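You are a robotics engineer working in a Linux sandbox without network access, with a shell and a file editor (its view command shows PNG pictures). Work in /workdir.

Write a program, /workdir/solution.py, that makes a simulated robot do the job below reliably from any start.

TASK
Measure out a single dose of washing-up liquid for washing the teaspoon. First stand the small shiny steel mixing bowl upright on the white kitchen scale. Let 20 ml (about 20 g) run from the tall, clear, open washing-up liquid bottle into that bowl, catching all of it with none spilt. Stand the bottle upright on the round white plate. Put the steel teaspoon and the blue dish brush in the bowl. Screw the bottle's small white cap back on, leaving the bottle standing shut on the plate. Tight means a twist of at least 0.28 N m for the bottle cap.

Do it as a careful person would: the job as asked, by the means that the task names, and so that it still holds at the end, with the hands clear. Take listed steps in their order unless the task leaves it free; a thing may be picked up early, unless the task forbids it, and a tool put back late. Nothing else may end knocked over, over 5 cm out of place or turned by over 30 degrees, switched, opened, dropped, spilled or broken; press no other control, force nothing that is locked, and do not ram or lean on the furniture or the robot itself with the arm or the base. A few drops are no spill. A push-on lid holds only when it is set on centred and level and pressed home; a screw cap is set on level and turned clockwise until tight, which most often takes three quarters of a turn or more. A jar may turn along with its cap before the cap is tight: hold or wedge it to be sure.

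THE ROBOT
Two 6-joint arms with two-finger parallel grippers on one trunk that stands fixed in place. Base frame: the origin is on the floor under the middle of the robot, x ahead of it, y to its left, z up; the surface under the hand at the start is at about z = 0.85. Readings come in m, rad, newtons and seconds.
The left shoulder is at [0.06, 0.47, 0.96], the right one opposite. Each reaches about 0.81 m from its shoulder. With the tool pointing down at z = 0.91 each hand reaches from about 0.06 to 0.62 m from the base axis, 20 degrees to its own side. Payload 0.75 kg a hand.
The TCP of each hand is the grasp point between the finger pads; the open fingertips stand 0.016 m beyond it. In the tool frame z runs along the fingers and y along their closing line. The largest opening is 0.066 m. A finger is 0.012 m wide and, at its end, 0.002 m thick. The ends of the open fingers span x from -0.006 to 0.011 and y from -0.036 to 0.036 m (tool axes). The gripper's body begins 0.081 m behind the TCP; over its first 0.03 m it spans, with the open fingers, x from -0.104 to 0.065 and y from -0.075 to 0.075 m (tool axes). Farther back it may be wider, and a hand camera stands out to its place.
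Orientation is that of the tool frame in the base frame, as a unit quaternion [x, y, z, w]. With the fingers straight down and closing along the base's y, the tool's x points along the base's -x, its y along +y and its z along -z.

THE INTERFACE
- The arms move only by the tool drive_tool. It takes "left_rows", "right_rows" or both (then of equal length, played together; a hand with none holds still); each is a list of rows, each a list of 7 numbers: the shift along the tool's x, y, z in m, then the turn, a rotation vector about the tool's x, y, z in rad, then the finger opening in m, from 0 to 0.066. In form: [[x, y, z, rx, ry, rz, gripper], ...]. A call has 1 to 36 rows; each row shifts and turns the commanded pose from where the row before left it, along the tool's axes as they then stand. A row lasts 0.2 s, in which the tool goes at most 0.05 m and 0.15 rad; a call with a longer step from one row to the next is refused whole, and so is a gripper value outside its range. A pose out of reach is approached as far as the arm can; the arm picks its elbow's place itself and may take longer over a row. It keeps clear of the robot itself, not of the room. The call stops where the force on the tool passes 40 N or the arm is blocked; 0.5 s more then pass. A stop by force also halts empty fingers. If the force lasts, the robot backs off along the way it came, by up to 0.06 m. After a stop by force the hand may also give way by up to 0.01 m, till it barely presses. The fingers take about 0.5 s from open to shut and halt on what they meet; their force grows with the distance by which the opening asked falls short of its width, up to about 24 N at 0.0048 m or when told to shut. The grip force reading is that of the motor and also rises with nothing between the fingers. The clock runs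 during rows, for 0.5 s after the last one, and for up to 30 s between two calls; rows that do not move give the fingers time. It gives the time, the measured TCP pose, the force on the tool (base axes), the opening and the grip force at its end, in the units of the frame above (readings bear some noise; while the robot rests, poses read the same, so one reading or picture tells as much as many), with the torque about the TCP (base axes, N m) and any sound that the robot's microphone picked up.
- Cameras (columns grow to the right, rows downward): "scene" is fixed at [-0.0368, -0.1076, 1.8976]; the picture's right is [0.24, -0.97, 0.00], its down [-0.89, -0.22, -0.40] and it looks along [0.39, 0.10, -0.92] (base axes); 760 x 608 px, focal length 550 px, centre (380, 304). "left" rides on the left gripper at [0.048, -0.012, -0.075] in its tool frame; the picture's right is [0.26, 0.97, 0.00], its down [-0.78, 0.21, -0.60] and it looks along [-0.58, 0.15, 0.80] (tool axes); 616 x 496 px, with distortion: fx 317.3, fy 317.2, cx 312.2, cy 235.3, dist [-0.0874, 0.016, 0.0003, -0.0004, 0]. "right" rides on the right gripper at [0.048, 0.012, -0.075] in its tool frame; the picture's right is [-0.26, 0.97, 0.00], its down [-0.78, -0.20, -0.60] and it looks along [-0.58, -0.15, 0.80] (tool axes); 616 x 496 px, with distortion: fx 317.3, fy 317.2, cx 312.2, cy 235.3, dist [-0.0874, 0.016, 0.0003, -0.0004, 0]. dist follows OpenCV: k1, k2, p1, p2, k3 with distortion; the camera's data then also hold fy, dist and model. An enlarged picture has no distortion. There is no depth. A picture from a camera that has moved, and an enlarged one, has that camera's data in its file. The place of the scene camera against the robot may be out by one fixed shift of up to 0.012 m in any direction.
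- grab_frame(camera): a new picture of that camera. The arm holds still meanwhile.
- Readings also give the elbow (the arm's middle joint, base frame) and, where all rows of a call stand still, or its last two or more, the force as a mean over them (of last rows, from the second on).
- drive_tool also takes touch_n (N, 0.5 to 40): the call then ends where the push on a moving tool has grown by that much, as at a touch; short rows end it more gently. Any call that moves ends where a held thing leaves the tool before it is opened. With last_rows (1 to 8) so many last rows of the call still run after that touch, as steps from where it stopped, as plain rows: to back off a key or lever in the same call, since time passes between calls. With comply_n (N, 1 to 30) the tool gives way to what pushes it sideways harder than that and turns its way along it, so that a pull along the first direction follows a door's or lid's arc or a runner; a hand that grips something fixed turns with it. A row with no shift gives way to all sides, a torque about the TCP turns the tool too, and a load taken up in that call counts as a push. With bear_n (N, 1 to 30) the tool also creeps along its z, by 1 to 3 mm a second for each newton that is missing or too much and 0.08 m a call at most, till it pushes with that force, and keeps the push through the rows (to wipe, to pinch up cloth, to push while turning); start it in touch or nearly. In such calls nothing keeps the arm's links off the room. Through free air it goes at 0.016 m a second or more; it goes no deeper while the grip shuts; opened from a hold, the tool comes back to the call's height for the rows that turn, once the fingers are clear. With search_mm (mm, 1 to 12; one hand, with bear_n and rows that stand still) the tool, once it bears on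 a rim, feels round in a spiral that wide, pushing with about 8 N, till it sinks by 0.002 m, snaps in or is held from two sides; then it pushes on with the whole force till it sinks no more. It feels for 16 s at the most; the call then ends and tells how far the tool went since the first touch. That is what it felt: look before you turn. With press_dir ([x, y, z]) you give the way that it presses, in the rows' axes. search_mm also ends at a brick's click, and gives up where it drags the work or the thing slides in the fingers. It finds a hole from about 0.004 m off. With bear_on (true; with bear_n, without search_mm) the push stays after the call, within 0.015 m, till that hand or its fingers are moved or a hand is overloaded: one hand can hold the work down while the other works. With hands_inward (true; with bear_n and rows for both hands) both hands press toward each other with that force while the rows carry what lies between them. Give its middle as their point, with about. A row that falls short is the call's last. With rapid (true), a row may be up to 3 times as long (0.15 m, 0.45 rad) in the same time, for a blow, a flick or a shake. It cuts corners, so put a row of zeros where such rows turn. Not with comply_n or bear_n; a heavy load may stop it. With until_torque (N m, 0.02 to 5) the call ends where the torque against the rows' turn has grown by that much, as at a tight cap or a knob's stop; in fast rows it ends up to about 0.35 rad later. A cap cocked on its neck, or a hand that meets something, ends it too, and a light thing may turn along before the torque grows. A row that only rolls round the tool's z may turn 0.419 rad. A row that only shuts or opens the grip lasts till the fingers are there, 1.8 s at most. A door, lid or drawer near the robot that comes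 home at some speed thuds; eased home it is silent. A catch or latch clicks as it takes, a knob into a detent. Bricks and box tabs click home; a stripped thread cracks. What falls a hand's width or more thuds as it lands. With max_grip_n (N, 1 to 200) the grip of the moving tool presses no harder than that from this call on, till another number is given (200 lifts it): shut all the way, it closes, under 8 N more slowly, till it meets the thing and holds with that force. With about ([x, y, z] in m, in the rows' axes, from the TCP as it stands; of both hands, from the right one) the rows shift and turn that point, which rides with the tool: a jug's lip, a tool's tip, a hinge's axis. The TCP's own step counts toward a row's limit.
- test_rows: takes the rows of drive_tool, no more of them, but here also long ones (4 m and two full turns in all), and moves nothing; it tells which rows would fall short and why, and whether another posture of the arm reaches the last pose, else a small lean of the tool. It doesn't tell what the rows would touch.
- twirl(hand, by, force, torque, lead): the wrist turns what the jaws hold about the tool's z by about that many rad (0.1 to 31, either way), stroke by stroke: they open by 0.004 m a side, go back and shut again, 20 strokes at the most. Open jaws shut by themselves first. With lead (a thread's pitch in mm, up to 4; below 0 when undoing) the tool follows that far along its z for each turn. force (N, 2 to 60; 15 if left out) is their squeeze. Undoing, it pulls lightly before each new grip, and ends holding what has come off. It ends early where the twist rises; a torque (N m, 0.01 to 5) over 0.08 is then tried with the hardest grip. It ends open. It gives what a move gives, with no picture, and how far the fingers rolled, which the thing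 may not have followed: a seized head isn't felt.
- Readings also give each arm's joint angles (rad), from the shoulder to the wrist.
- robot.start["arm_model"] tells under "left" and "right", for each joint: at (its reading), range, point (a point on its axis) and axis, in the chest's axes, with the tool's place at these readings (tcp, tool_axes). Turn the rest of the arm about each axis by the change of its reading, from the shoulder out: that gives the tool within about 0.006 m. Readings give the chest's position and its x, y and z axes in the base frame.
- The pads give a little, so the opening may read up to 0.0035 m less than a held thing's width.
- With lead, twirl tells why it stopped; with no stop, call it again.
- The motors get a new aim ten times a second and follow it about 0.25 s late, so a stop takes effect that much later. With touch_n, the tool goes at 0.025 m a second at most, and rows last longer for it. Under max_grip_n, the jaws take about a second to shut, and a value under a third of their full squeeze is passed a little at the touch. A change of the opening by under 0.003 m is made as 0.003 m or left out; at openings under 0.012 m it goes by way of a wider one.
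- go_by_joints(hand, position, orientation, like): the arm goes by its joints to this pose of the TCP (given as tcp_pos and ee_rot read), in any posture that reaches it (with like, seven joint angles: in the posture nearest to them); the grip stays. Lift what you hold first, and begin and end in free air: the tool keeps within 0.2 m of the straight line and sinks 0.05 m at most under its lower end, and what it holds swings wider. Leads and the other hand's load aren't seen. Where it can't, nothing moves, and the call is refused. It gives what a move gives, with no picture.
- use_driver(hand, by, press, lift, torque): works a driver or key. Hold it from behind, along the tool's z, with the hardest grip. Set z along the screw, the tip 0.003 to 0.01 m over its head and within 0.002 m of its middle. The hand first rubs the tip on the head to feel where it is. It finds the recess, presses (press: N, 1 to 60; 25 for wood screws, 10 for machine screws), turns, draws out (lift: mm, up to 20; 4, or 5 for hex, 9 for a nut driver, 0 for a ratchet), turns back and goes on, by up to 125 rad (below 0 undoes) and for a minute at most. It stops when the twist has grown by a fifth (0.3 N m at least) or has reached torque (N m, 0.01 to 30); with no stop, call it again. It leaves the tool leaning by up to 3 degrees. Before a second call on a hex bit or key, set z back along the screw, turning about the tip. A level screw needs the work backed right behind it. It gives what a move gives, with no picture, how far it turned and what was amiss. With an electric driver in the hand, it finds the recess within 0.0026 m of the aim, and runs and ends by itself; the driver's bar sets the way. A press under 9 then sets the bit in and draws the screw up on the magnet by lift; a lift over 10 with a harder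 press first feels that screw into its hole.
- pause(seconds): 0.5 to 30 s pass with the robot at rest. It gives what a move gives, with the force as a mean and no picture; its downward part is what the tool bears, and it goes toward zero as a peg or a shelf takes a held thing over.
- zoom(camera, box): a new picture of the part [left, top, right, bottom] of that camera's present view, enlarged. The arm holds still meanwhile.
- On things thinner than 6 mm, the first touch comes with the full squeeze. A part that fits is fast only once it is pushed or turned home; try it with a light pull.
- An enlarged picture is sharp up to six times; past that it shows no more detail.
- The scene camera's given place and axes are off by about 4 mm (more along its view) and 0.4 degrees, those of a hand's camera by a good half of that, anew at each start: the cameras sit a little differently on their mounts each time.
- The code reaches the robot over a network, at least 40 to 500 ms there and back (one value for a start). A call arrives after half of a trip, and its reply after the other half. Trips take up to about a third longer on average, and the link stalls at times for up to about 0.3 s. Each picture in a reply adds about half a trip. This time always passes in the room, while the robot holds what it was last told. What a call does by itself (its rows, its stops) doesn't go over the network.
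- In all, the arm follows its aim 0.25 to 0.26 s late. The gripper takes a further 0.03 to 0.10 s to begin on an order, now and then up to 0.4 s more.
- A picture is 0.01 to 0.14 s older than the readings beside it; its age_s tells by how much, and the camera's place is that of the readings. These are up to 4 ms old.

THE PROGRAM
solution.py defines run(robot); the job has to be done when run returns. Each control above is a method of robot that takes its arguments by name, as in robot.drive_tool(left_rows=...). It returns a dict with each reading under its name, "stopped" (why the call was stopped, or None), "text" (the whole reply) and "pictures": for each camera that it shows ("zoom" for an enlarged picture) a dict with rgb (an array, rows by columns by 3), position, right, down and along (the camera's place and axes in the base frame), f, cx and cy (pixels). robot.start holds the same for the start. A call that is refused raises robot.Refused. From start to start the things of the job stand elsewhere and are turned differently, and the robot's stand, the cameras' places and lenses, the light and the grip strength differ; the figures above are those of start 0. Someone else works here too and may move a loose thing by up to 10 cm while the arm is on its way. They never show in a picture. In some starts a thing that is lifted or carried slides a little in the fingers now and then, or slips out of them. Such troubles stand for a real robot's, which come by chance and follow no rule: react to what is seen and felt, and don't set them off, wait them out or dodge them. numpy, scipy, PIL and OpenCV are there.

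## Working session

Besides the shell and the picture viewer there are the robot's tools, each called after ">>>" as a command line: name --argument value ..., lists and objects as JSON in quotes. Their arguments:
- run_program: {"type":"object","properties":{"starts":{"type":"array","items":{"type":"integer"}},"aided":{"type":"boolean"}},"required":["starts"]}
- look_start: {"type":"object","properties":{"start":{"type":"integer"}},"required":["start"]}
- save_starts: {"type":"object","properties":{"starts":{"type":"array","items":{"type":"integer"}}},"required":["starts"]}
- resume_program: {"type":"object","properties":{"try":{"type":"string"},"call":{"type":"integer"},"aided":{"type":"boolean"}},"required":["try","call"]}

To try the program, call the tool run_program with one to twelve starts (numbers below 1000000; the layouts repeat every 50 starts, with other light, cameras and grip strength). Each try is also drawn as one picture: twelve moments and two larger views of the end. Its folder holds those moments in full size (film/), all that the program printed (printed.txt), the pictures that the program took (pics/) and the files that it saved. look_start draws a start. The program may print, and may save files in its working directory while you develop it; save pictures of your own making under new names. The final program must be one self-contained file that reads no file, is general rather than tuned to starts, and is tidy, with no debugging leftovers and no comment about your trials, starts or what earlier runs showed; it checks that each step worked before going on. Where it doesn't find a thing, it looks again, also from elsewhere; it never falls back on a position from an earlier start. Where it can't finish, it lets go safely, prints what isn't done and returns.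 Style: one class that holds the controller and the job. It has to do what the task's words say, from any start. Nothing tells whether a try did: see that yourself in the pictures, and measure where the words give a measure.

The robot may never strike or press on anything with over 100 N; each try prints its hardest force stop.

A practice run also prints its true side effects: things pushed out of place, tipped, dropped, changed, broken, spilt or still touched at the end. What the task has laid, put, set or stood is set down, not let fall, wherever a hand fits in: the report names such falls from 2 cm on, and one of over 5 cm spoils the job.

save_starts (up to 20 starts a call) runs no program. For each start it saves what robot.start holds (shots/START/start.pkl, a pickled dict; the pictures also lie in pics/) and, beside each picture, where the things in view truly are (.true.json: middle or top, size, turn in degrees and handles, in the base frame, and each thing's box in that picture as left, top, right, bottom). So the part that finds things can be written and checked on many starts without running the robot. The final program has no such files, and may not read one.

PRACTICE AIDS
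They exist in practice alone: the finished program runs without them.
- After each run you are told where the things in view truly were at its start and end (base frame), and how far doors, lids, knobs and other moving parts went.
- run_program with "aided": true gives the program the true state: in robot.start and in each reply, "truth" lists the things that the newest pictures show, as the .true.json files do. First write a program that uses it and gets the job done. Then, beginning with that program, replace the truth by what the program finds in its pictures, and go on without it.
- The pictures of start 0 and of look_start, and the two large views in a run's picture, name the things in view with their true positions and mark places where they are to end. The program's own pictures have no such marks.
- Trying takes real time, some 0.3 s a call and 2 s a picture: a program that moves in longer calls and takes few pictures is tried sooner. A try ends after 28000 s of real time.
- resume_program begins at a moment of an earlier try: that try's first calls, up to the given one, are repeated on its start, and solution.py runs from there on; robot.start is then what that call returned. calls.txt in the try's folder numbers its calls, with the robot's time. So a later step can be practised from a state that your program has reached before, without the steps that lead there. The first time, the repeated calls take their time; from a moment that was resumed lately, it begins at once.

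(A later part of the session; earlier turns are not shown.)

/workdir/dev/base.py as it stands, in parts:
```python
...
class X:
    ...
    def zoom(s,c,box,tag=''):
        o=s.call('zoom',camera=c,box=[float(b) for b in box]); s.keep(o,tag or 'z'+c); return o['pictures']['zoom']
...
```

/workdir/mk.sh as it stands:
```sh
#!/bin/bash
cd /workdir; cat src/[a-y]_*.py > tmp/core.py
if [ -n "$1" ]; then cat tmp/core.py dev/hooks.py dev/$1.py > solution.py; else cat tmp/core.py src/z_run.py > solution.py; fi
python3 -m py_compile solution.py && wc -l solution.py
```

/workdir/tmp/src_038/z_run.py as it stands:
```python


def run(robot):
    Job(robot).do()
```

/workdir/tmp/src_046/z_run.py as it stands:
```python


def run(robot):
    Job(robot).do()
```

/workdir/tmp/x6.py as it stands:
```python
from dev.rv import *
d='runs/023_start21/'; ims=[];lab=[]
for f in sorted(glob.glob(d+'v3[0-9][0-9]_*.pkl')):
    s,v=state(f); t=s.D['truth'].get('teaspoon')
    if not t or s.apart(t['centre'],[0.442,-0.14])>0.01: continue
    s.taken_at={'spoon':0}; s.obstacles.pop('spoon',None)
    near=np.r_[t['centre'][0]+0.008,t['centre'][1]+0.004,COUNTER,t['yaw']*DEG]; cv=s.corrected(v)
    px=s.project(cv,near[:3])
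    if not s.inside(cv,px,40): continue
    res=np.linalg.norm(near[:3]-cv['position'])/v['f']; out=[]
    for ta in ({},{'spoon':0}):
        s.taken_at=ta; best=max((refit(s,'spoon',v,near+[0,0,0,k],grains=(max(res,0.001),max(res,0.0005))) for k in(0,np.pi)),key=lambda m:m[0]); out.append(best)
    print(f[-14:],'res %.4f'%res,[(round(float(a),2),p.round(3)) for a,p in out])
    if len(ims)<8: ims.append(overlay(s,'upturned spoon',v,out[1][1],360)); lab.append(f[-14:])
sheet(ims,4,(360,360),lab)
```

View /workdir/runs/047_start224/film.png

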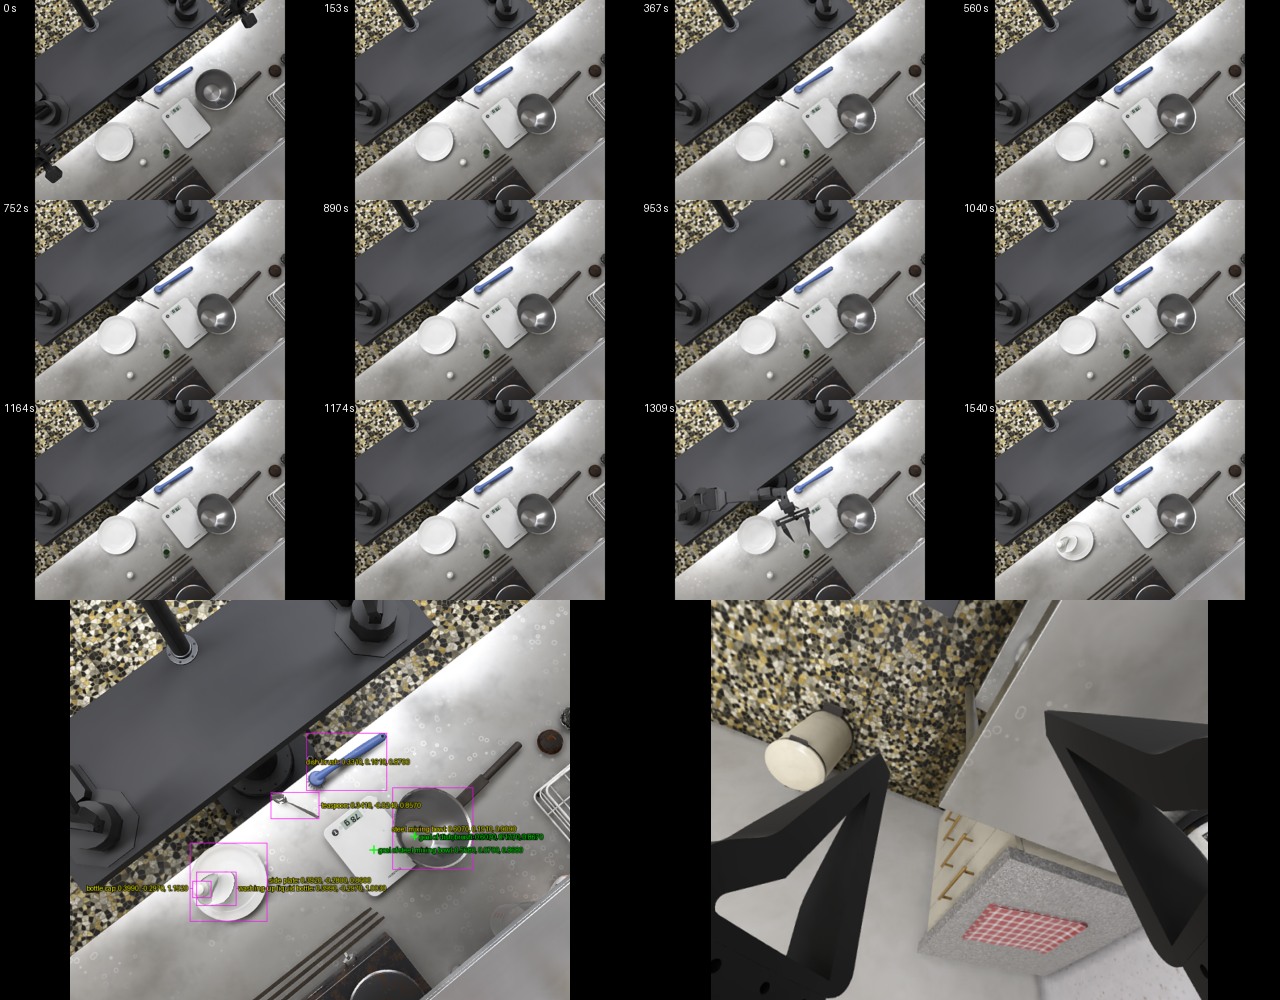

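```bash
cd /workdir && awk '/^\[6[3-9] |^\[7[0-9] |^\[8[0-9] /' runs/047_start224/log.txt | cut -c1-200 | head -50; grep "LOCATE bowl" runs/047_start224/log.txt | awk '{print $6,$8,$10,$11,$12,$13}' | sort -k2 -n -r | head -12
```

```text
[63 114.8 r198]   fingers 0 l p [0.4153 0.3159 0.9388]  q [ 0.41  0.04  1.95 -0.    0.93 -1.57] F [1.7, -1.2, 5.3] T [0.19, 0.47, -0.04] gap 0.0104 30
[64 116.5 r199]   drive 5 l p [0.4138 0.3159 0.9952] err [-1.7  0.2 -0.4] [ 0.2  0.2 -0.1] q [ 0.41 -0.02  1.83 -0.    1.12 -1.58] F [0.3, 0.2, -9.6] T [-0.07, -0.51, 0.03] gap 0.0040 30
[64 116.5 r199]   choose cost 0.00 best 0.00 39 q [ 0.41 -0.02  1.83 -0.    1.12 -1.58] room 0.026 0.0s
[65 120.2 r203]   drive 15 l p [0.4716 0.1074 0.9974] err [-0.5  2.5  3.8] [ 0.2 -0.2  0.5] q [ 0.75  0.56  0.98 -0.08  1.4  -1.23] F [-17.5, 17.3, -6.2] T [-0.18, -0.31, 0.01] gap 0.0042 30
[66 121.3 r204]   drive 2 l p [0.4725 0.1045 0.9802] err [ 0.4 -0.4  3.5] [ 0.1 -0.9 -0.3] q [ 0.75  0.56  1.04 -0.09  1.34 -1.23] F [3.8, -4.3, 12.1] T [0.12, 0.08, 0.08] gap 0.0048 30
[67 122.3 r206]   drive 1 l p [0.4721 0.1041 0.9792] err [-0.9 -0.9  3.2] [-0.  -0.5 -0.3] q [ 0.75  0.56  1.04 -0.08  1.34 -1.23] F [-0.7, 0.4, 6.4] T [-0.11, -0.53, 0.07] gap 0.0050 30
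[68 123.2 r207]   drive 1 l p [0.4717 0.1039 0.9759] err [-0.6 -0.3 -0.2] [ 0.1  0.1 -0. ] q [ 0.75  0.56  1.04 -0.08  1.33 -1.23] F [1.9, -1.8, 9.7] T [0.22, -0.03, 0.09] gap 0.0053 31
[69 124.0 r208]   drive 1 l p [0.472  0.1035 0.9742] err [-0.3 -0.8  0.7] [ 0.  -0.  -0.1] q [ 0.75  0.56  1.05 -0.08  1.33 -1.23] F [3.8, -4.2, 11.5] T [0.18, -0.02, 0.04] gap 0.0054 29
[70 124.9 r209]   drive 1 l p [0.4718 0.1041 0.9707] err [-0.4 -0.2 -0.1] [ 0. -0. -0.] q [ 0.75  0.56  1.06 -0.08  1.32 -1.23] F [2.0, -0.5, 9.1] T [0.13, 0.0, 0.05] gap 0.0058 30
[71 125.8 r210]   drive 1 l p [0.4717 0.1039 0.969 ] err [-0.5 -0.5  0.8] [ 0.1  0.  -0.1] q [ 0.75  0.57  1.06 -0.08  1.31 -1.23] F [3.4, -3.1, 11.0] T [0.13, 0.04, 0.08] gap 0.0058 30
[72 126.7 r211]   drive 1 l p [0.4718 0.1032 0.9663] err [-0.4 -1.4  0.8] [-0.2 -0.1 -0.2] q [ 0.75  0.57  1.07 -0.07  1.3  -1.23] F [5.3, -6.1, 12.6] T [0.29, -0.13, 0.07] gap 0.0061 30
[73 127.5 r212]   drive 1 l p [0.4716 0.1029 0.9635] err [-0.6 -1.8  0.5] [-0.4 -0.1 -0.1] q [ 0.75  0.57  1.08 -0.07  1.29 -1.23] F [6.1, -6.4, 12.8] T [0.18, -0.08, 0.05] gap 0.0062 30
[74 128.4 r213]   drive 1 l p [0.4711 0.103  0.9612] err [-1.1 -1.8  0.9] [-0.3 -0.1 -0.2] q [ 0.75  0.57  1.09 -0.07  1.28 -1.23] F [7.0, -6.6, 12.5] T [0.19, -0.11, 0.03] gap 0.0064 30
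[75 129.3 r214]   drive 1 l p [0.4709 0.1031 0.9588] err [-1.2 -1.8  1.1] [-0.3 -0.1 -0.3] q [ 0.75  0.57  1.1  -0.07  1.27 -1.23] F [6.2, -6.9, 12.4] T [0.13, -0.13, 0.01] gap 0.0067 30
[76 131.4 r216]   fingers 0.0417 l p [0.4712 0.1032 0.959 ]  q [ 0.75  0.57  1.1  -0.07  1.27 -1.23] F [-3.3, 2.8, -1.2] T [-0.13, -0.08, -0.02] gap 0.0418 0
[77 133.4 r219]   drive 6 l p [0.4589 0.1078 1.0168] err [-0.7 -0.3 -0.9] [0.1 0.3 0.2] q [ 0.76  0.51  0.99 -0.07  1.44 -1.23] F [-2.1, 1.0, -9.9] T [-0.17, -0.32, -0.01] gap 0.0418 0
[78 139.5 r230]   drive 27 l p [0.2018 0.6285 1.1568] err [ 1.8 -1.5 -3.2] [-0.9 -0.5 -0.7] q [-0.86 -0.42  1.66  0.02  1.91 -0.01] F [8.5, 6.9, 9.2] T [0.38, -0.19, 0.0] gap 0.0418 0
[79 139.5 r231] LOCATE bowl scene fit 0.08 LOW [ 0.5473  0.0705  0.868  -0.0046] moved 16.2 off [ -59.7 -120.5]  v079_scene.pkl 1.0s
[79 139.5 r231] SEARCH bowl scene None
[81 139.5 r234] LOCATE bowl scene fit 0.30 LOW [ 0.6025  0.1946  0.85   -0.    ] moved 4.4 off [-4.5  3.6]  v081_scene.pkl 0.9s
[82 139.5 r235] LOCATE bowl scene fit 0.30 LOW [ 0.6025  0.195   0.85   -0.    ] moved 12.1 off [-4.5  4. ]  v082_scene.pkl 1.5s
[83 139.5 r237] LOCATE bowl scene fit 0.31 LOW [ 0.3957 -0.2688  0.85   -0.    ] moved 5.5 off [-211.3 -459.8]  v083_scene.pkl 1.5s
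[84 139.5 r238] LOCATE bowl scene fit 0.31 LOW [ 0.3957 -0.2687  0.85   -0.    ] moved 3.1 off [-211.3 -459.7]  v084_scene.pkl 0.8s
[85 139.5 r239] LOCATE bowl scene fit 0.10 LOW [ 0.3027  0.5016  0.85   -0.    ] moved 14.6 off [-304.3  310.6]  v085_scene.pkl 1.4s
[86 139.5 r240] LOCATE bowl scene fit 0.06 LOW [ 0.3006  0.2542  0.85   -0.    ] moved 2.2 off [-306.4   63.2]  v086_scene.pkl 0.8s
[87 139.5 r242] LOCATE bowl scene fit 0.06 LOW [ 0.2959 -0.4366  0.85   -0.    ] moved 2.9 off [-311.1 -627.6]  v087_scene.pkl 1.8s
[87 139.5 r242] SEARCH bowl scene None
[89 139.5 r244] LOCATE bowl scene fit 0.30 LOW [ 0.6025  0.1946  0.85   -0.    ] moved 4.4 off [-4.5  3.6]  v089_scene.pkl 0.9s
scene 0.89 [ 0.5062 0.2743 0.85
scene 0.89 [ 0.5062 0.2743 0.85
left 0.56 [ 0.5062 0.2765 0.85
scene 0.53 [ 0.523 0.2803 0.85
left 0.36 [ 0.3327 -0.1198 0.85
left 0.35 [ 0.3331 -0.1201 0.85
right 0.34 [ 0.3499 -0.2689 0.85
left 0.34 [ 0.3327 -0.1198 0.85
right 0.33 [ 0.3499 -0.2693 0.85
left 0.33 [ 0.334 -0.1175 0.85
left 0.33 [ 0.3321 -0.1228 0.85
scene 0.32 [ 0.3958 -0.2691 0.85
```

```bash
cd /workdir && grep -n "WEIGH\|STOP\|stopped\|STEP" runs/047_start223/log.txt | cut -c1-160 | tail -32; cat dev/hooks.py
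```

```text
41:[55 83.9 r174] ==== STEP stand_bowl
70:[81 140.8 r208] ==== STEP prepare
111:[120 203.7 r256] ==== STEP dose
127:[136 235.0 r288] WEIGH 173 q6 106.42
129:[140 241.8 r295] WEIGH 173 q6 39.44
131:[142 244.7 r299] WEIGH 173 q6 30.22
133:[144 247.2 r301] WEIGH 173 q6 30.22
135:[146 249.7 r304] WEIGH 173 q6 27.81
137:[148 252.1 r307] WEIGH 173 q6 27.24
139:[150 254.6 r310] WEIGH 173 q6 25.40
141:[152 257.1 r312] WEIGH 173 q6 24.14
143:[154 259.6 r320] WEIGH 173 q6 23.63
145:[156 262.2 r329] WEIGH 173 q6 22.43
147:[158 264.7 r337] WEIGH 173 q6 20.82
149:[160 267.2 r348] WEIGH 173 q6 20.25
151:[162 269.7 r359] WEIGH 173 q6 19.33
153:[168 278.3 r391] WEIGH 179 q6 17.44
155:[174 287.0 r431] WEIGH 184 q6 18.24
157:[178 292.6 r469] WEIGH 188 q6 18.64
159:[182 298.3 r508] WEIGH 190 q6 19.45
161:[186 303.9 r535] WEIGH 191 q6 18.36
163:[190 309.5 r566] WEIGH 192 q6 19.16
166:[196 320.1 r617] WEIGH 192 q6 106.54
169:[197 326.5 r624] ==== STEP stand_bottle
195:[221 360.9 r662] ==== STEP put_spoon_in
211:[237 384.2 r682]    call drive_tool {} stopped: stopped in row 1 (left hand): the force on the tool passed its limit at 40 N (the readings are from  | stops
225:[252 411.4 r712] WEIGH 216 q6 0.14
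228:[253 417.6 r716] ==== STEP put_brush_in
253:[280 461.2 r765] WEIGH 285 q6 0.14
256:[281 467.3 r770] ==== STEP shut_bottle
259:[283 467.3 r773] ==== STEP bring_plate_near
359:[385 608.8 r979] ==== STEP return_plate


import pickle, time, os, json, traceback
np.set_printoptions(precision=4, suppress=True, linewidth=220)
NAMES={'scale':'kitchen scale pan','plate':'side plate','bowl':'steel mixing bowl','bottle':'washing-up liquid bottle','cap':'bottle cap','spoon':'teaspoon','brush':'dish brush'}
class Dev(Job):
    def __init__(s, robot, state=None):
        s.lf=open('log.txt','w'); s.nv=0; s.truth={}; s.now={}; s.t0=time.time(); s.ncall=0; s.notes=[]; s.skip=0; s.nstep=0
        if state:
            s.robot=robot; s.reading=dict(robot.start); s.__dict__.update(pickle.load(open('/workdir/runs/'+state+'.pkl','rb'))); s.skip=s.nstep; s.nstep=0; s.notes=[]
        else: super().__init__(robot); s.note_truth(robot.start)
    def log(s,*a):
        print('[%d %.1f r%.0f]'%(s.ncall,s.reading['time_s'],time.time()-s.t0),*a,file=s.lf); s.lf.flush()
    def note_truth(s,o):
        t=o.get('truth') or []
        if isinstance(t,dict): t=t.get('things',[])
        s.now={a['name']:a for a in t}; s.truth.update(s.now)
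    def ask(s,control,**k):
        try: o=super().ask(control,**k)
        except s.robot.Refused as e: s.ncall+=1; s.log('REFUSED',control,str(e)[:300]); raise
        s.ncall+=1
        if control in('grab_frame','zoom'): s.note_truth(o)
        extra={a:b for a,b in k.items() if not a.endswith('rows') and a not in('position','orientation','like','box','camera')}
        if o.get('stopped'): s.notes.append('stop@%d'%s.ncall)
        if o.get('stopped') or (extra and control not in('go_by_joints','pause')): s.log('   call',control,extra,'stopped:',str(o.get('stopped'))[:100],'|',' ; '.join(l for l in o['text'].split('\n') if not l.startswith(('left','right','time_s','chest','truth','stopped')))[:300])
        for l in o['text'].split('\n'):
            if 'sound' in l.lower() or 'heard' in l.lower() or 'microphone' in l.lower(): s.log('SOUND',l[:200])
        return o
    def view(s,camera,picture):
        v=super().view(camera,picture); s.nv+=1; v['n']=s.nv; v['file']='v%03d_%s.pkl'%(s.ncall,camera); s.lastfile=v['file']
        if picture is (s.robot.start.get('pictures') or {}).get(camera): return v
        pickle.dump(dict(view=v,errors=s.errors.copy(),truth=s.now,all=dict(s.truth),found=dict(s.found),obstacles=dict(s.obstacles),held=dict(s.held),load=dict(s.load),grip=dict(s.grip),reading={k:a for k,a in s.reading.items() if k not in('pictures','arm_model','text','truth')}),open(v['file'],'wb'))
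        return v
    def state(s,h,aim=None):
        p,R=s.pose(h); L=s.reading
        e='' if aim is None else 'err %s %s'%(((p-aim[0])*1e3).round(1),(s.turn_vector(R@aim[1].T)/DEG).round(1))
        return '%s p %s %s q %s F %s T %s gap %.4f %.0f'%(h[0],p,e,s.joints(h).round(2),L[h+'_wrist_force'],L[h+'_ft_torque'],L[h+'_finger_gap'],L[h+'_grasp_force'])
    def drive(s,h,path,*a,**k):
        r=super().drive(h,path,*a,**k); s.log('  drive',len(path),s.state(h,s.forward(h,path[-1]))); return r
    def choose(s,h,options,*a,**k):
        t=time.time(); options=list(options)
        try: q,poses=super().choose(h,options,*a,**k)
        except RuntimeError: s.log('  choose NONE of',len(options),'%.1fs'%(time.time()-t)); raise
        s.log('  choose cost %.2f best %.2f'%(next(c for c,p in options if p is poses),min(c for c,p in options)),len(options),'q',q.round(2),'room %.3f'%s.clearance(h,s.trace(h,poses,q) or [q],a[0] if a else ()),'%.1fs'%(time.time()-t)); return q,poses
    def fingers(s,h,o):
        super().fingers(h,o); s.log('  fingers',round(o,4),s.state(h))
    def learn_from(s,v):
        t=time.time(); r=super().learn_from(v); e=s.errors; k=6+12*HANDS.index(v['camera'])
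        s.log('learn',v['camera'],r,[(len(a[1]),round(float(np.abs(s.mark_misses(a,e)).mean()),2)) for a in s.sightings[-4:]] if r else '','scene',(e[:3]/DEG).round(2),(e[3:6]*1e3).round(1),'zeros',(e[k:k+6]/DEG).round(2),'mount',(e[k+6:k+9]/DEG).round(2),(e[k+9:k+12]*1e3).round(1),'%.1fs'%(time.time()-t)); return r
    def off(s,name,p):
        t=s.now.get(NAMES[name])
        if not t: return ''
        c=t.get('centre') or t['top']
        return 'off %s %s'%(((p[:2]-c[:2])*1e3).round(1),'%.1f'%(s.wrap(p[3]-t['yaw']*DEG,PERIODS[name])/DEG) if len(p)>3 and name in('bottle','spoon','brush') else '')
    def locate(s,name,view,near,*a):
        t=time.time(); f,p=super().locate(name,view,near,*a)
        s.log('LOCATE',name,view['camera'],'fit %.2f'%f,'OK' if f>CERTAIN[name] else 'ok' if f+EXPECTED>CERTAIN[name] else 'LOW',p,'moved %.1f'%(s.apart(p,near)*1e3),s.off(name,p),s.lastfile,'%.1fs'%(time.time()-t)); return f,p
    def search(s,name,camera,strip=None):
        s.log("SEARCH",name,camera,strip)
        if s.nstep>1: s.notes.append('search:%s/%s'%(name,camera))
        return super().search(name,camera,strip)
    def tell(s,*names):
        s.log('   TRUTH',[(n,[s.truth.get(NAMES[n],{}).get(k) for k in('centre','yaw','tilt')],NAMES[n] in s.now) for n in names])
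    def find_mouth(s,rough,axes):
        m=super().find_mouth(rough,axes); s.log('MOUTH rough',rough,'standing',s.found['bottle'],'found',m,s.off('bottle',m),s.lastfile); s.tell('bottle','cap'); return m
    def find_held_cap(s):
        o=super().find_held_cap(); p,R=s.pose('right'); s.log('HELDCAP',o,'planned',s.held['right'][1],s.off('cap',p+R@o),s.lastfile); return o
    def weigh(s,view,last=None):
        w=super().weigh(view,last); s.log('WEIGH',w,'q6 %.2f'%(s.joints('right')[5]/DEG)); return w
    def roll(s,h,a,**k):
        super().roll(h,a,**k); s.log('ROLL %.2f'%a,'q6 %.2f'%s.joints(h)[5],'Tz %.2f left %.2f'%(s.reading['right_ft_torque'][2],s.reading['left_ft_torque'][2]),'p',s.pose(h)[0],'gap %.4f'%s.gap(h))
        if k: s.notes.append('spiral')
    def regrip_cap(s):
        s.log('REGRIP'); super().regrip_cap()
    def clear(s,h):
        try: super().clear(h)
        except Exception as e: s.log('CLEAR FAILED',h,traceback.format_exc()); s.notes.append('clearfail'); raise
    def attempt(s,step):
        s.nstep+=1
        if s.nstep<=s.skip: return None
        def logged():
            s.log('==== STEP',step.__name__)
            try: return step()
            except Exception as e:
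                s.log('MISHAP',step.__name__,traceback.format_exc()); s.notes.append('%s@%d:%s'%(step.__name__,s.ncall,str(e)[:50])); raise
        r=super().attempt(logged)
        d={k:v for k,v in s.__dict__.items() if k not in('robot','lf','reading','t0')}
        pickle.dump(d,open('state_%s.pkl'%step.__name__,'wb')); s.log('SAVED',step.__name__,'at call',s.ncall)
        return r
    def do(s):
        try: super().do()
        finally: print('g',s.weight,s.empty_weight,' '.join(s.notes)[:400]); s.log('END',s.notes)
```

```bash
cd /workdir && for d in runs/04[67]_start*; do echo -n "${d#runs/}: "; awk '/STEP stand_bowl/{f=1} /STEP prepare/{f=0} f' $d/log.txt | awk '/fingers 0 l/{g=1} /fingers 0\.[0-9]* l/{if(g){exit}} g&&/gap/{for(i=1;i<=NF;i++) if($i=="gap") printf "%.1f ",$(i+1)*1000}'; awk '/STEP stand_bowl/{f=1} /STEP prepare/{f=0} f' $d/log.txt | grep "LOCATE bowl" | awk '{printf "| %s %s ",$6,$8}' | cut -c1-70;  done
```

```text
046_start200: 10.6 10.4 10.6 10.6 10.6 10.6 10.6 10.6 10.6 10.6 10.4 | scene 0.52 | left 0.53 | scene 0.54 
046_start202: 10.8 10.8 10.8 10.8 10.8 10.8 10.8 10.8 10.8 10.8 10.8 | scene 0.81 | left 0.55 | scene 0.83 
046_start204: 10.3 10.3 10.3 10.3 10.3 10.3 10.3 10.3 10.3 10.3 10.3 | scene 0.76 | left 0.53 | scene 0.82 
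046_start207: 10.5 10.5 2.5 2.5 2.5 2.5 2.7 2.7 2.7 2.7 3.0 | scene 0.76 | left 0.54 | scene 0.79 
046_start208: 10.1 10.1 10.1 10.1 10.1 10.1 10.1 10.1 10.1 10.1 | scene 0.81 | left 0.52 | scene 0.83 
046_start210: 11.5 11.5 11.5 11.5 11.5 11.5 11.5 11.5 11.5 11.5 11.5 11.5 11.5 | scene 0.79 | left 0.54 | scene 0.86 
046_start211: 10.1 10.1 10.4 10.1 10.1 10.1 10.1 10.1 10.1 10.1 10.1 10.1 | scene 0.65 | left 0.61 | scene 0.63 
046_start213: 10.5 10.5 10.3 10.3 10.3 10.3 10.3 10.3 10.3 10.3 10.3 | scene 0.79 | left 0.59 | scene 0.86 
046_start214: 10.5 2.4 2.4 2.4 2.4 2.4 2.8 2.8 2.8 2.8 3.2 | scene 0.74 | left 0.58 | scene 0.81 
046_start217: 11.5 11.5 11.5 11.5 11.5 11.5 11.5 11.5 11.5 11.5 | scene 0.64 | left 0.56 | scene 0.73 
046_start220: 10.4 10.4 10.4 10.4 10.4 10.4 10.4 10.4 10.4 10.4 | scene 0.72 | left 0.55 | scene 0.79 
046_start222: 10.3 10.3 10.3 10.3 10.3 10.3 10.3 10.3 10.3 10.3 | scene 0.70 | left 0.56 | scene 0.76 
047_start223: 10.9 10.9 10.9 10.9 10.9 10.9 10.9 10.9 10.9 10.9 10.9 10.9 | scene 0.62 | left 0.52 | scene 0.64 
047_start224: 10.4 4.0 4.2 4.8 5.0 5.3 5.4 5.8 5.8 6.1 6.2 6.4 6.7 | scene 0.89 | left 0.56 | scene 0.08 | scene 0.30 | scene 0.30 | scen
047_start225: 11.6 11.6 11.6 11.6 11.6 11.6 11.6 11.6 11.6 11.6 11.6 | scene 0.67 | left 0.57 | scene 0.67 
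047_start226: 10.4 3.5 3.6 4.0 4.2 4.3 4.4 4.6 4.8 4.8 4.8 | scene 0.75 | left 0.57 | scene 0.79 
047_start227: 10.4 10.4 10.4 10.4 10.4 10.4 10.4 10.4 10.4 10.4 10.4 | scene 0.72 | left 0.59 | scene 0.83 
047_start229: 10.5 10.5 10.2 10.2 10.2 10.2 10.2 10.2 10.2 10.2 10.2 | scene 0.49 | left 0.55 | scene 0.61 
047_start230: 10.5 10.5 10.5 10.5 10.5 10.5 10.5 10.5 10.5 10.5 | scene 0.91 | left 0.55 | scene 0.92 
047_start231: 10.4 10.3 10.4 10.3 10.3 10.3 10.3 10.3 10.3 10.3 10.3 10.3 10.3 10.3 | scene 0.76 | left 0.57 | scene 0.81 
047_start232: 10.5 10.5 10.5 10.5 10.5 10.5 10.5 10.5 10.5 10.5 | scene 0.76 | left 0.55 | scene 0.75 
047_start234: 10.3 10.3 10.3 10.3 10.3 10.3 10.3 10.3 10.3 10.3 | scene 0.74 | left 0.58 | scene 0.77 
047_start236: 10.5 10.5 10.5 10.5 10.5 10.5 10.5 10.5 10.5 10.5 | scene 0.75 | left 0.60 | scene 0.83 
047_start239: 11.5 11.5 11.5 11.5 11.5 11.5 11.5 11.5 11.5 11.5 11.5 | scene 0.72 | left -0.01 | scene 0.09 | scene 0.72 | left 0.47 | scen
```

```bash
cd /workdir && ls dev; cat runs/047_start224/calls.txt | sed -n 56,82p | cut -c1-150; cat dev/x7.py dev/x6.py 2>/dev/null | head -40
```

```text
base.py
cal.py
cases.py
e1.py
e2.py
e3.py
e4.py
e5.py
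e6.py
hooks.py
mock.py
off.py
recal.py
reg.py
rv.py
vis.py
why.py
x1.py
x10.py
x11.py
x12.py
x13.py
x14.py
x15.py
x16.py
x2.py
x3.py
x4.py
x5.py
x6.py
x7.py
x8.py
x9.py
56 103.5 s zoom
57 103.8 s zoom
58 109.3 s drive_tool
59 110.5 s pause
60 110.7 s grab_frame
61 112.7 s drive_tool
62 113.6 s drive_tool
63 114.8 s drive_tool
64 116.5 s drive_tool
65 120.2 s drive_tool
66 121.3 s drive_tool
67 122.3 s drive_tool
68 123.2 s drive_tool
69 124.0 s drive_tool
70 124.9 s drive_tool
71 125.8 s drive_tool
72 126.7 s drive_tool
73 127.5 s drive_tool
74 128.4 s drive_tool
75 129.3 s drive_tool
76 131.4 s drive_tool
77 133.4 s drive_tool
78 139.5 s drive_tool
79 139.7 s zoom
80 140.0 s grab_frame
81 140.4 s zoom
82 140.7 s zoom
def run(robot):
    play(Truth(robot))
def both(s):
    s.grab('right'); a=s.now.get('bottle cap',{}); b=s.now.get('washing-up liquid bottle',{})
    if not b: s.grab('scene'); b=s.now.get('washing-up liquid bottle',{})
    s.log('TRUTH cap',[a.get(k) for k in('centre','yaw','tilt')],'bottle',[b.get(k) for k in('centre','yaw','tilt')],'rel',(a['yaw']-b['yaw'])%180)
    return a,b
def run(robot):
    s=Dev(robot,'014_start5/state_on'); B='washing-up liquid bottle'; h='right'; s.ncall=210
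    s.ask('drive_tool',right_rows=[[0,0,0,0,0,0,0]]*2+[[0,0,0,0,0,0,0.045]]*3+[[0,0,0,0,0,-0.3,0.045]]*12); s.log(s.state(h))
    s.fingers(h,0); a,b=both(s)
    s.ask('drive_tool',right_rows=[[0,0,0,0,0,0.1,0]]*15); s.log(s.state(h)); a,b=both(s)
    c=np.array(b['centre']); h='left'; az=s.bearing(c-SHOULDER[h]); R=s.tool(az,0); far=s.apart(c,SHOULDER[h]); p=s.at_height(c,0.98)-(far-0.799)*R[:,2]
    s.log('far',far,az/DEG,s.postures(h,p,R))
    pre=p-0.08*R[:,2]
    s.travel(h,[q for q in s.postures(h,pre,R) if q[4]<0][0],0.002); v=s.grab(h); s.grab('scene')
    s.move(h,(p,R),step=0.008,within=0.0015); both(s); s.fingers(h,0); both(s); s.grab(h)
    h='right'
    for i in range(8):
        o=s.ask('drive_tool',right_rows=[[0,0,0,0,0,0.02,0]]*4+[[0,0,0,0,0,0,0]]*2); s.log(s.state(h)); s.log(s.state('left')); a,b=both(s)
        if o['stopped'] or a['tilt']>10 or s.reading['right_ft_torque'][2]>0.55: break
    s.fingers(h,0.045); both(s)
    o=s.ask('twirl',hand=h,by=1.5,torque=0.4,lead=3.7,force=30); s.log(s.state(h)); both(s)
```

```bash
cd /workdir && cat > dev/x17.py <<'EOF'
def run(robot):
    import sys
    def show(tag,o=None):
        o=robot.grab_frame(camera='scene')
        t=o.get('truth') or []
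        if isinstance(t,dict): t=t.get('things',[])
        b=[a for a in t if a['name']=='steel mixing bowl']
        print(tag,[(a.get('centre'),a.get('yaw'),a.get('tilt')) for a in b],'tcp',o['left_tcp_pos'],'gap',o['left_finger_gap'])
        return b[0] if b else None
    b=show('now')
    l,t,r,bo=b['box'] if 'box' in b else b['picture_box']
    robot.zoom(camera='scene',box=[max(l-60,0),max(t-50,0),r+60,bo+50])
    robot.grab_frame(camera='left')
    print(b)
EOF
./mk.sh x17
```

```text
1812 solution.py
```

>>> resume_program --try "047_start224" --call 65 --aided true

```text
start 224: the program crashed; ended at 121 s after 1 calls; force stops 0; side effects: small bowl tipped; small bowl is still touched; picture: runs/048_start224/film.png
truly, at the start (base frame, m): steel mixing bowl middle [0.51, 0.28, 0.9], turned -90.0 degrees; kitchen scale pan top [0.568, 0.07, 0.868], turned -90.0 degrees; washing-up liquid bottle middle [0.593, -0.101, 0.997], turned 143.0 degrees; side plate middle [0.394, -0.283, 0.86], turned -18.0 degrees; teaspoon middle [0.341, -0.024, 0.857], turned -154.0 degrees; dish brush middle [0.331, 0.161, 0.87], turned -94.0 degrees; wire brush middle [0.595, 0.419, 0.87], turned -86.0 degrees; faceted glass middle [0.62, -0.61, 0.895], turned -90.0 degrees
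truly, at the end (base frame, m): steel mixing bowl middle [0.573, 0.13, 0.935], turned -76.0 degrees; kitchen scale pan top [0.568, 0.07, 0.868], turned -90.0 degrees; washing-up liquid bottle middle [0.593, -0.101, 0.997], turned 143.0 degrees; side plate middle [0.394, -0.283, 0.86], turned -18.0 degrees; teaspoon middle [0.341, -0.024, 0.857], turned -154.0 degrees; dish brush middle [0.331, 0.161, 0.87], turned -94.0 degrees; kitchen scale middle [0.55, 0.07, 0.859], turned -90.0 degrees; kitchen scale tare button middle [0.464, 0.015, 0.869], slid to -0.0 (shut 0.0, open 0.002); wire brush middle [0.595, 0.419, 0.87], turned -85.0 degrees; bottle cap middle [0.57, -0.23, 0.872], turned -90.0 degrees; left hot plate heat dial middle [0.733, -0.155, 0.893], turned to 210.0 degrees (shut 210.0, open 0.0)
truly, parts that move: kitchen scale tare button slides from 0 (shut) to 2 (open) mm: -0 at the start, -0 to -0 on the way, -0 at the end; left hot plate heat dial turns from 210 (shut) to 0 (open) degrees: 210 at the start, 210 to 210 on the way, 210 at the end; right hot plate heat dial turns from 210 (shut) to 0 (open) degrees: 210 at the start, 210 to 210 on the way, 210 at the end
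Traceback (most recent call last):
  File "solution.py", line 1808, in run
    b=show('now')
  File "solution.py", line 1806, in show
    print(tag,[(a.get('centre'),a.get('yaw'),a.get('tilt')) for a in b],'tcp',o['left_tcp_pos'],'gap',o['left_finger_gap'])
                                                                              ~^^^^^^^^^^^^^^^^
KeyError: 'left_tcp_pos'
```

```bash
cd /workdir && ls runs/048_start224 runs/048_start224/pics runs/048_start224/film; cat runs/048_start224/pics/*.true.json 2>/dev/null | head -30
```

```text
runs/048_start224:
calls.txt
film
film.png
pics
printed.txt
solution.py

runs/048_start224/film:
00_0s.png
01_13s.png
02_21s.png
03_33s.png
04_51s.png
05_59s.png
06_73s.png
07_78s.png
08_92s.png
09_109s.png
10_117s.png
11_121s.png

runs/048_start224/pics:
083_scene.json
083_scene.png
```

View /workdir/runs/048_start224/film.png

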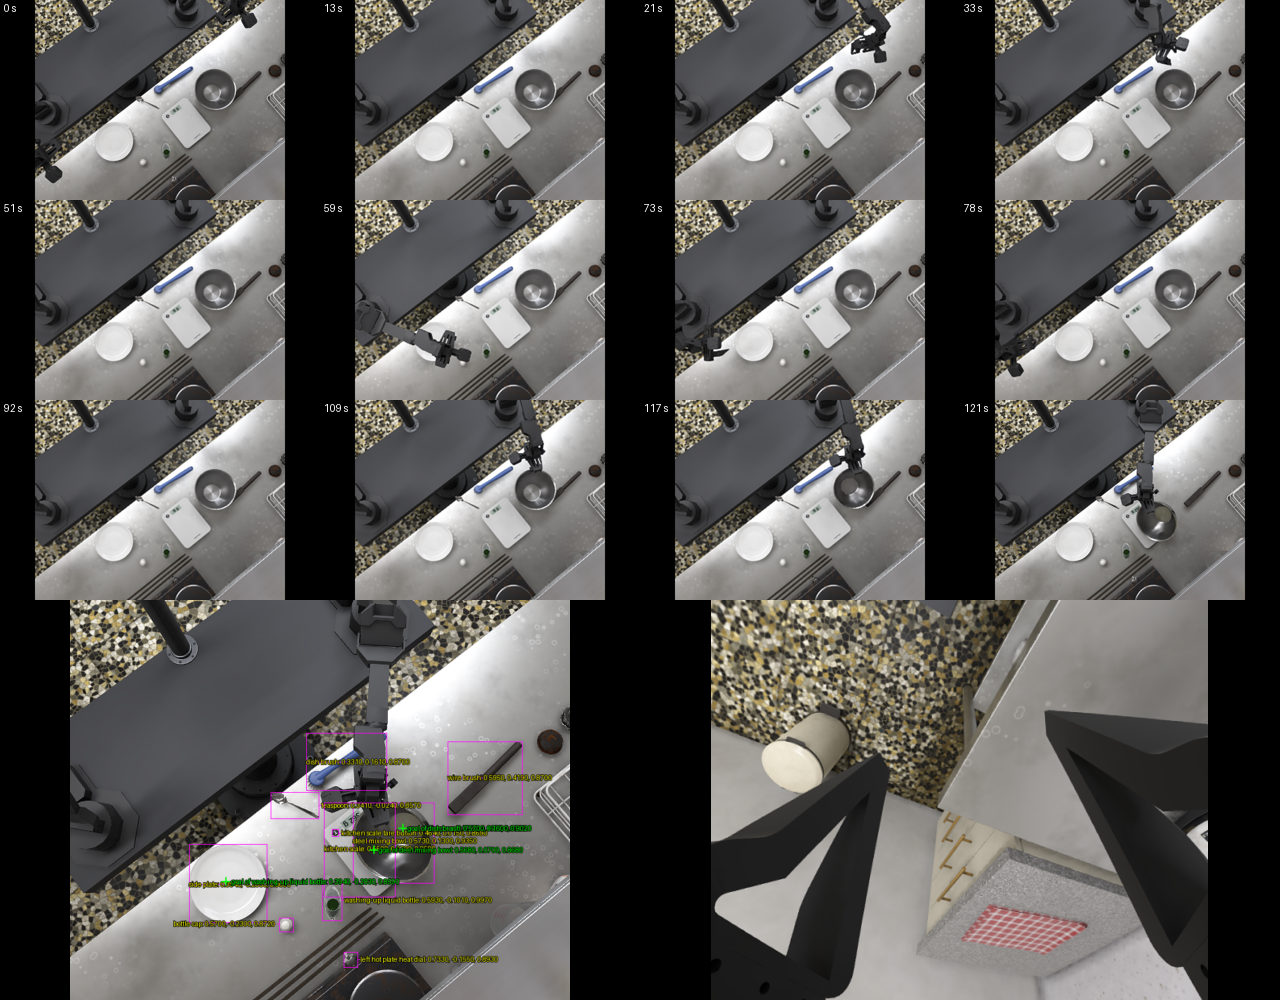

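```bash
cd /workdir && cat > dev/x17.py <<'EOF'
def run(robot):
    o=robot.grab_frame(camera='scene')
    t=o.get('truth') or []
    if isinstance(t,dict): t=t.get('things',[])
    b=[a for a in t if a['name']=='steel mixing bowl'][0]
    print(b, robot.start['left_tcp_pos'], robot.start['left_finger_gap'])
    l,t,r,bo=b['box'] if 'box' in b else (200,100,400,260)
    robot.zoom(camera='scene',box=[max(l-60,0),max(t-50,0),r+60,bo+50])
    robot.grab_frame(camera='left')
EOF
./mk.sh x17; for d in 046_start207 046_start214 047_start226; do awk '/STEP stand_bowl/{f=1} /STEP prepare/{f=0} f' runs/$d/log.txt | grep -A4 "fingers 0 l" | cut -c1-170; awk '/STEP stand_bowl/{f=1} /STEP prepare/{f=0} f' runs/$d/log.txt | grep "LOCATE bowl" | tail -1; done
```

```text
1807 solution.py
[63 112.4 r210]   fingers 0 l p [0.4649 0.3593 0.9372]  q [ 0.27  0.14  1.82  0.    0.96 -1.57] F [4.0, -1.9, 7.0] T [0.14, 0.39, -0.01] gap 0.0105 32
[64 114.1 r211]   drive 5 l p [0.4648 0.3585 0.9934] err [-0.9  0.3 -1. ] [0.  0.5 0.3] q [ 0.27  0.09  1.7   0.01  1.15 -1.57] F [0.9, 0.8, -11.5] T [0.04, -0.17, 0.02] 
[64 114.1 r211]   choose cost 0.00 best 0.00 39 q [ 0.27  0.09  1.7   0.01  1.15 -1.57] room 0.026 0.0s
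[65 117.7 r215]   drive 15 l p [0.524  0.147  0.9923] err [-1.   0.4 -0.1] [0.7 0.3 0.1] q [ 0.64  0.65  0.84 -0.08  1.47 -1.21] F [-24.7, 19.1, -11.7] T [-0.19, -0.01, -
[66 118.8 r216]   drive 2 l p [0.524  0.1452 0.9763] err [-1.  -1.4  0.9] [ 0.   0.3 -0.2] q [ 0.64  0.65  0.9  -0.07  1.4  -1.21] F [25.0, -19.7, 6.0] T [0.29, 0.24, 0.0
[77 134.5 r231] LOCATE bowl scene fit 0.79 OK [0.6174 0.1237 0.868  0.001 ] moved 5.9 off [2.4 0.7]  v077_scene.pkl 1.1s
[107 152.0 r277]   fingers 0 l p [0.4121 0.3582 0.9386]  q [ 0.31 -0.01  2.02 -0.    0.92 -1.57] F [-1.3, 0.4, 4.2] T [0.03, 0.19, 0.0] gap 0.0105 33
[108 153.6 r278]   drive 5 l p [0.4098 0.3577 0.9917] err [-2.9 -0.  -3.5] [ 0.2  0.9 -0.4] q [ 0.31 -0.07  1.9   0.    1.12 -1.58] F [1.7, 0.7, -11.3] T [0.03, -0.19, -0
[108 153.6 r278]   choose cost 0.00 best 0.00 39 q [ 0.31 -0.07  1.9   0.    1.12 -1.58] room 0.026 0.0s
[109 157.3 r282]   drive 15 l p [0.4712 0.1498 0.9927] err [-1.7  1.4 -0.5] [0.8 0.5 0.3] q [ 0.69  0.46  1.16 -0.09  1.34 -1.17] F [-16.1, 14.7, -8.5] T [-0.28, -0.03, -
[110 158.3 r283]   drive 2 l p [0.4716 0.1477 0.9769] err [-1.4 -0.8  0.8] [ 0.3  0.1 -0.1] q [ 0.7   0.46  1.22 -0.09  1.28 -1.17] F [8.8, -9.0, 3.2] T [0.37, 0.34, 0.09
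[121 173.8 r298] LOCATE bowl scene fit 0.81 OK [ 0.5652  0.1201  0.868  -0.0026] moved 5.6 off [0.2 0.1]  v121_scene.pkl 1.2s
[70 122.7 r209]   fingers 0 l p [0.4599 0.3573 0.939 ]  q [ 0.28  0.13  1.84 -0.    0.97 -1.57] F [-13.3, 3.7, -0.5] T [0.13, 0.05, 0.03] gap 0.0104 33
[71 124.4 r211]   drive 5 l p [0.4579 0.3569 0.9915] err [-1.9 -1.  -3. ] [ 0.1  0.5 -0. ] q [ 0.28  0.07  1.72 -0.01  1.14 -1.57] F [-0.9, -0.4, -11.5] T [-0.12, -0.14, 
[71 124.4 r211]   choose cost 0.00 best 0.00 39 q [ 0.28  0.07  1.72 -0.01  1.14 -1.57] room 0.026 0.0s
[72 128.1 r215]   drive 15 l p [0.5211 0.1469 0.9955] err [ 1.1 -0.2  3. ] [-0.1 -0.1  0.6] q [ 0.64  0.63  0.86 -0.08  1.45 -1.19] F [-21.7, 17.1, -6.9] T [-0.16, -0.28,
[73 129.2 r216]   drive 2 l p [0.5204 0.1465 0.9818] err [ 0.4 -0.6  6.3] [-0.2 -0.8 -0.1] q [ 0.64  0.61  0.94 -0.09  1.38 -1.2 ] F [22.2, -16.3, 7.9] T [-0.01, 0.16, 0.
[84 145.4 r230] LOCATE bowl scene fit 0.79 OK [ 0.6267  0.13    0.868  -0.0029] moved 11.0 off [-2.3  3. ]  v084_scene.pkl 1.0s
```

>>> resume_program --try "047_start224" --call 64 --aided true

```text
start 224: the program ran to its end; ended at 117 s after 3 calls; force stops 0; side effects: small bowl is still touched; picture: runs/049_start224/film.png
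truly, at the start (base frame, m): steel mixing bowl middle [0.51, 0.28, 0.9], turned -90.0 degrees; kitchen scale pan top [0.568, 0.07, 0.868], turned -90.0 degrees; washing-up liquid bottle middle [0.593, -0.101, 0.997], turned 143.0 degrees; side plate middle [0.394, -0.283, 0.86], turned -18.0 degrees; teaspoon middle [0.341, -0.024, 0.857], turned -154.0 degrees; dish brush middle [0.331, 0.161, 0.87], turned -94.0 degrees; wire brush middle [0.595, 0.419, 0.87], turned -86.0 degrees; faceted glass middle [0.62, -0.61, 0.895], turned -90.0 degrees
truly, at the end (base frame, m): steel mixing bowl middle [0.489, 0.283, 0.909], turned -95.0 degrees; kitchen scale pan top [0.568, 0.07, 0.868], turned -90.0 degrees; washing-up liquid bottle middle [0.593, -0.101, 0.997], turned 143.0 degrees; side plate middle [0.394, -0.283, 0.86], turned -18.0 degrees; teaspoon middle [0.341, -0.024, 0.857], turned -154.0 degrees; dish brush middle [0.331, 0.161, 0.87], turned -94.0 degrees; wire brush middle [0.595, 0.419, 0.87], turned -85.0 degrees; kitchen scale middle [0.55, 0.07, 0.859], turned -90.0 degrees; kitchen scale tare button middle [0.464, 0.015, 0.869], slid to -0.0 (shut 0.0, open 0.002); rusty scourer middle [0.63, 0.62, 0.86], turned -90.0 degrees
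truly, parts that move: kitchen scale tare button slides from 0 (shut) to 2 (open) mm: -0 at the start, -0 to -0 on the way, -0 at the end; left hot plate heat dial turns from 210 (shut) to 0 (open) degrees: 210 at the start, 210 to 210 on the way, 210 at the end; right hot plate heat dial turns from 210 (shut) to 0 (open) degrees: 210 at the start, 210 to 210 on the way, 210 at the end
{'name': 'steel mixing bowl', 'centre': [0.489, 0.283, 0.909], 'size': [0.208, 0.205, 0.1], 'yaw': -95.0, 'tilt': 18, 'foot_top_z': [0.82, 0.998]} [0.4178, 0.3203, 0.996] 0.004
```

```bash
cd /workdir && ls runs/049_start224/pics; cat > tmp/two.py <<'EOF'
import sys,glob
from PIL import Image
fs=[f for p in sys.argv[1:] for f in sorted(glob.glob(p))]
ims=[Image.open(f).convert('RGB') for f in fs]
ims=[i.resize((int(i.width*450/i.height),450)) for i in ims]
W=sum(i.width for i in ims); m=Image.new('RGB',(W,450)); x=0
for i in ims: m.paste(i,(x,0)); x+=i.width
m.save('tmp/m.png')
EOF
./py tmp/two.py 'runs/049_start224/pics/*zoom*.png' 'runs/049_start224/pics/*left*.png'
```

```text
082_scene.json
082_scene.png
083_zoom.json
083_zoom.png
084_left.json
084_left.png
```

View /workdir/tmp/m.png

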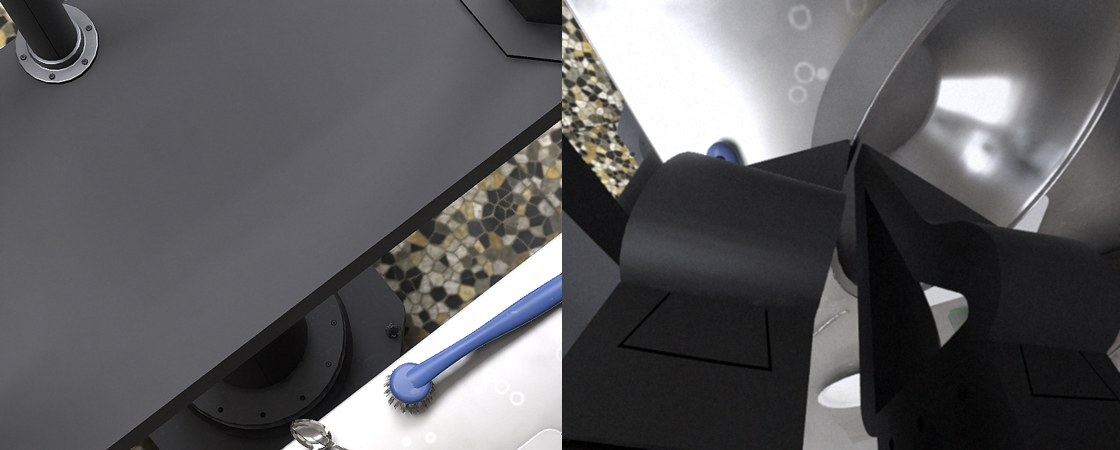

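>>> resume_program --try "046_start207" --call 65 --aided true

```text
start 207: the program ran to its end; ended at 118 s after 3 calls; force stops 0; side effects: small bowl is still touched; picture: runs/050_start207/film.png
truly, at the start (base frame, m): steel mixing bowl middle [0.56, 0.33, 0.9], turned -90.0 degrees; kitchen scale pan top [0.618, 0.12, 0.868], turned -90.0 degrees; washing-up liquid bottle middle [0.395, -0.075, 0.997], turned 31.0 degrees; side plate middle [0.443, -0.331, 0.86], turned -124.0 degrees; teaspoon middle [0.397, 0.08, 0.857], turned 35.0 degrees; dish brush middle [0.4, 0.28, 0.87], turned -90.0 degrees
truly, at the end (base frame, m): steel mixing bowl middle [0.614, 0.126, 0.937], turned -86.0 degrees; kitchen scale pan top [0.618, 0.12, 0.868], turned -90.0 degrees; washing-up liquid bottle middle [0.395, -0.075, 0.997], turned 31.0 degrees; side plate middle [0.443, -0.331, 0.86], turned -124.0 degrees; teaspoon middle [0.397, 0.08, 0.857], turned 35.0 degrees; dish brush middle [0.4, 0.28, 0.87], turned -90.0 degrees; kitchen scale tare button middle [0.514, 0.065, 0.869], slid to -0.0 (shut 0.0, open 0.002); kitchen scale middle [0.6, 0.12, 0.859], turned -90.0 degrees; wire brush middle [0.645, 0.469, 0.87], turned -86.0 degrees; bottle cap middle [0.62, -0.18, 0.872], turned -90.0 degrees; left hot plate heat dial middle [0.783, -0.105, 0.893], turned to 210.0 degrees (shut 210.0, open 0.0)
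truly, parts that move: kitchen scale tare button slides from 0 (shut) to 2 (open) mm: -0 at the start, -0 to -0 on the way, -0 at the end; left hot plate heat dial turns from 210 (shut) to 0 (open) degrees: 210 at the start, 210 to 210 on the way, 210 at the end; right hot plate heat dial turns from 210 (shut) to 0 (open) degrees: 210 at the start, 210 to 210 on the way, 210 at the end
{'name': 'steel mixing bowl', 'centre': [0.613, 0.126, 0.937], 'size': [0.208, 0.205, 0.1], 'yaw': -86.0, 'tilt': 6, 'foot_top_z': [0.875, 0.998]} [0.5218, 0.1469, 0.9916] 0.0025
```

>>> resume_program --try "047_start226" --call 72 --aided true

```text
start 226: the program ran to its end; ended at 129 s after 3 calls; force stops 0; side effects: small bowl is still touched; picture: runs/051_start226/film.png
truly, at the start (base frame, m): steel mixing bowl middle [0.56, 0.33, 0.9], turned -90.0 degrees; kitchen scale pan top [0.618, 0.12, 0.868], turned -90.0 degrees; washing-up liquid bottle middle [0.596, -0.08, 0.997], turned 104.0 degrees; side plate middle [0.42, -0.326, 0.86], turned 177.0 degrees; teaspoon middle [0.367, 0.013, 0.857], turned 104.0 degrees; dish brush middle [0.402, 0.31, 0.87], turned -89.0 degrees
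truly, at the end (base frame, m): steel mixing bowl middle [0.614, 0.135, 0.924], turned -84.0 degrees; kitchen scale pan top [0.618, 0.12, 0.868], turned -90.0 degrees; washing-up liquid bottle middle [0.596, -0.08, 0.997], turned 104.0 degrees; side plate middle [0.42, -0.326, 0.86], turned 177.0 degrees; teaspoon middle [0.367, 0.013, 0.857], turned 104.0 degrees; dish brush middle [0.402, 0.31, 0.87], turned -89.0 degrees; kitchen scale tare button middle [0.514, 0.065, 0.869], slid to -0.0 (shut 0.0, open 0.002); kitchen scale middle [0.6, 0.12, 0.859], turned -90.0 degrees; wire brush middle [0.645, 0.469, 0.87], turned -85.0 degrees; bottle cap middle [0.62, -0.18, 0.872], turned -90.0 degrees; left hot plate heat dial middle [0.783, -0.105, 0.893], turned to 210.0 degrees (shut 210.0, open 0.0)
truly, parts that move: kitchen scale tare button slides from 0 (shut) to 2 (open) mm: -0 at the start, -0 to -0 on the way, -0 at the end; left hot plate heat dial turns from 210 (shut) to 0 (open) degrees: 210 at the start, 210 to 210 on the way, 210 at the end; right hot plate heat dial turns from 210 (shut) to 0 (open) degrees: 210 at the start, 210 to 210 on the way, 210 at the end; kettle switch turns from 0 (shut) to 14 (open) degrees: 0 at the start, 0 to 0 on the way, 0 at the end; kettle lid turns from 0 (shut) to 82 (open) degrees: -0 at the start, -0 to -0 on the way, -0 at the end
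{'name': 'steel mixing bowl', 'centre': [0.614, 0.135, 0.924], 'size': [0.208, 0.205, 0.1], 'yaw': -84.0, 'tilt': 12, 'foot_top_z': [0.846, 1.002]} [0.5237, 0.142, 0.9963] 0.0036
```

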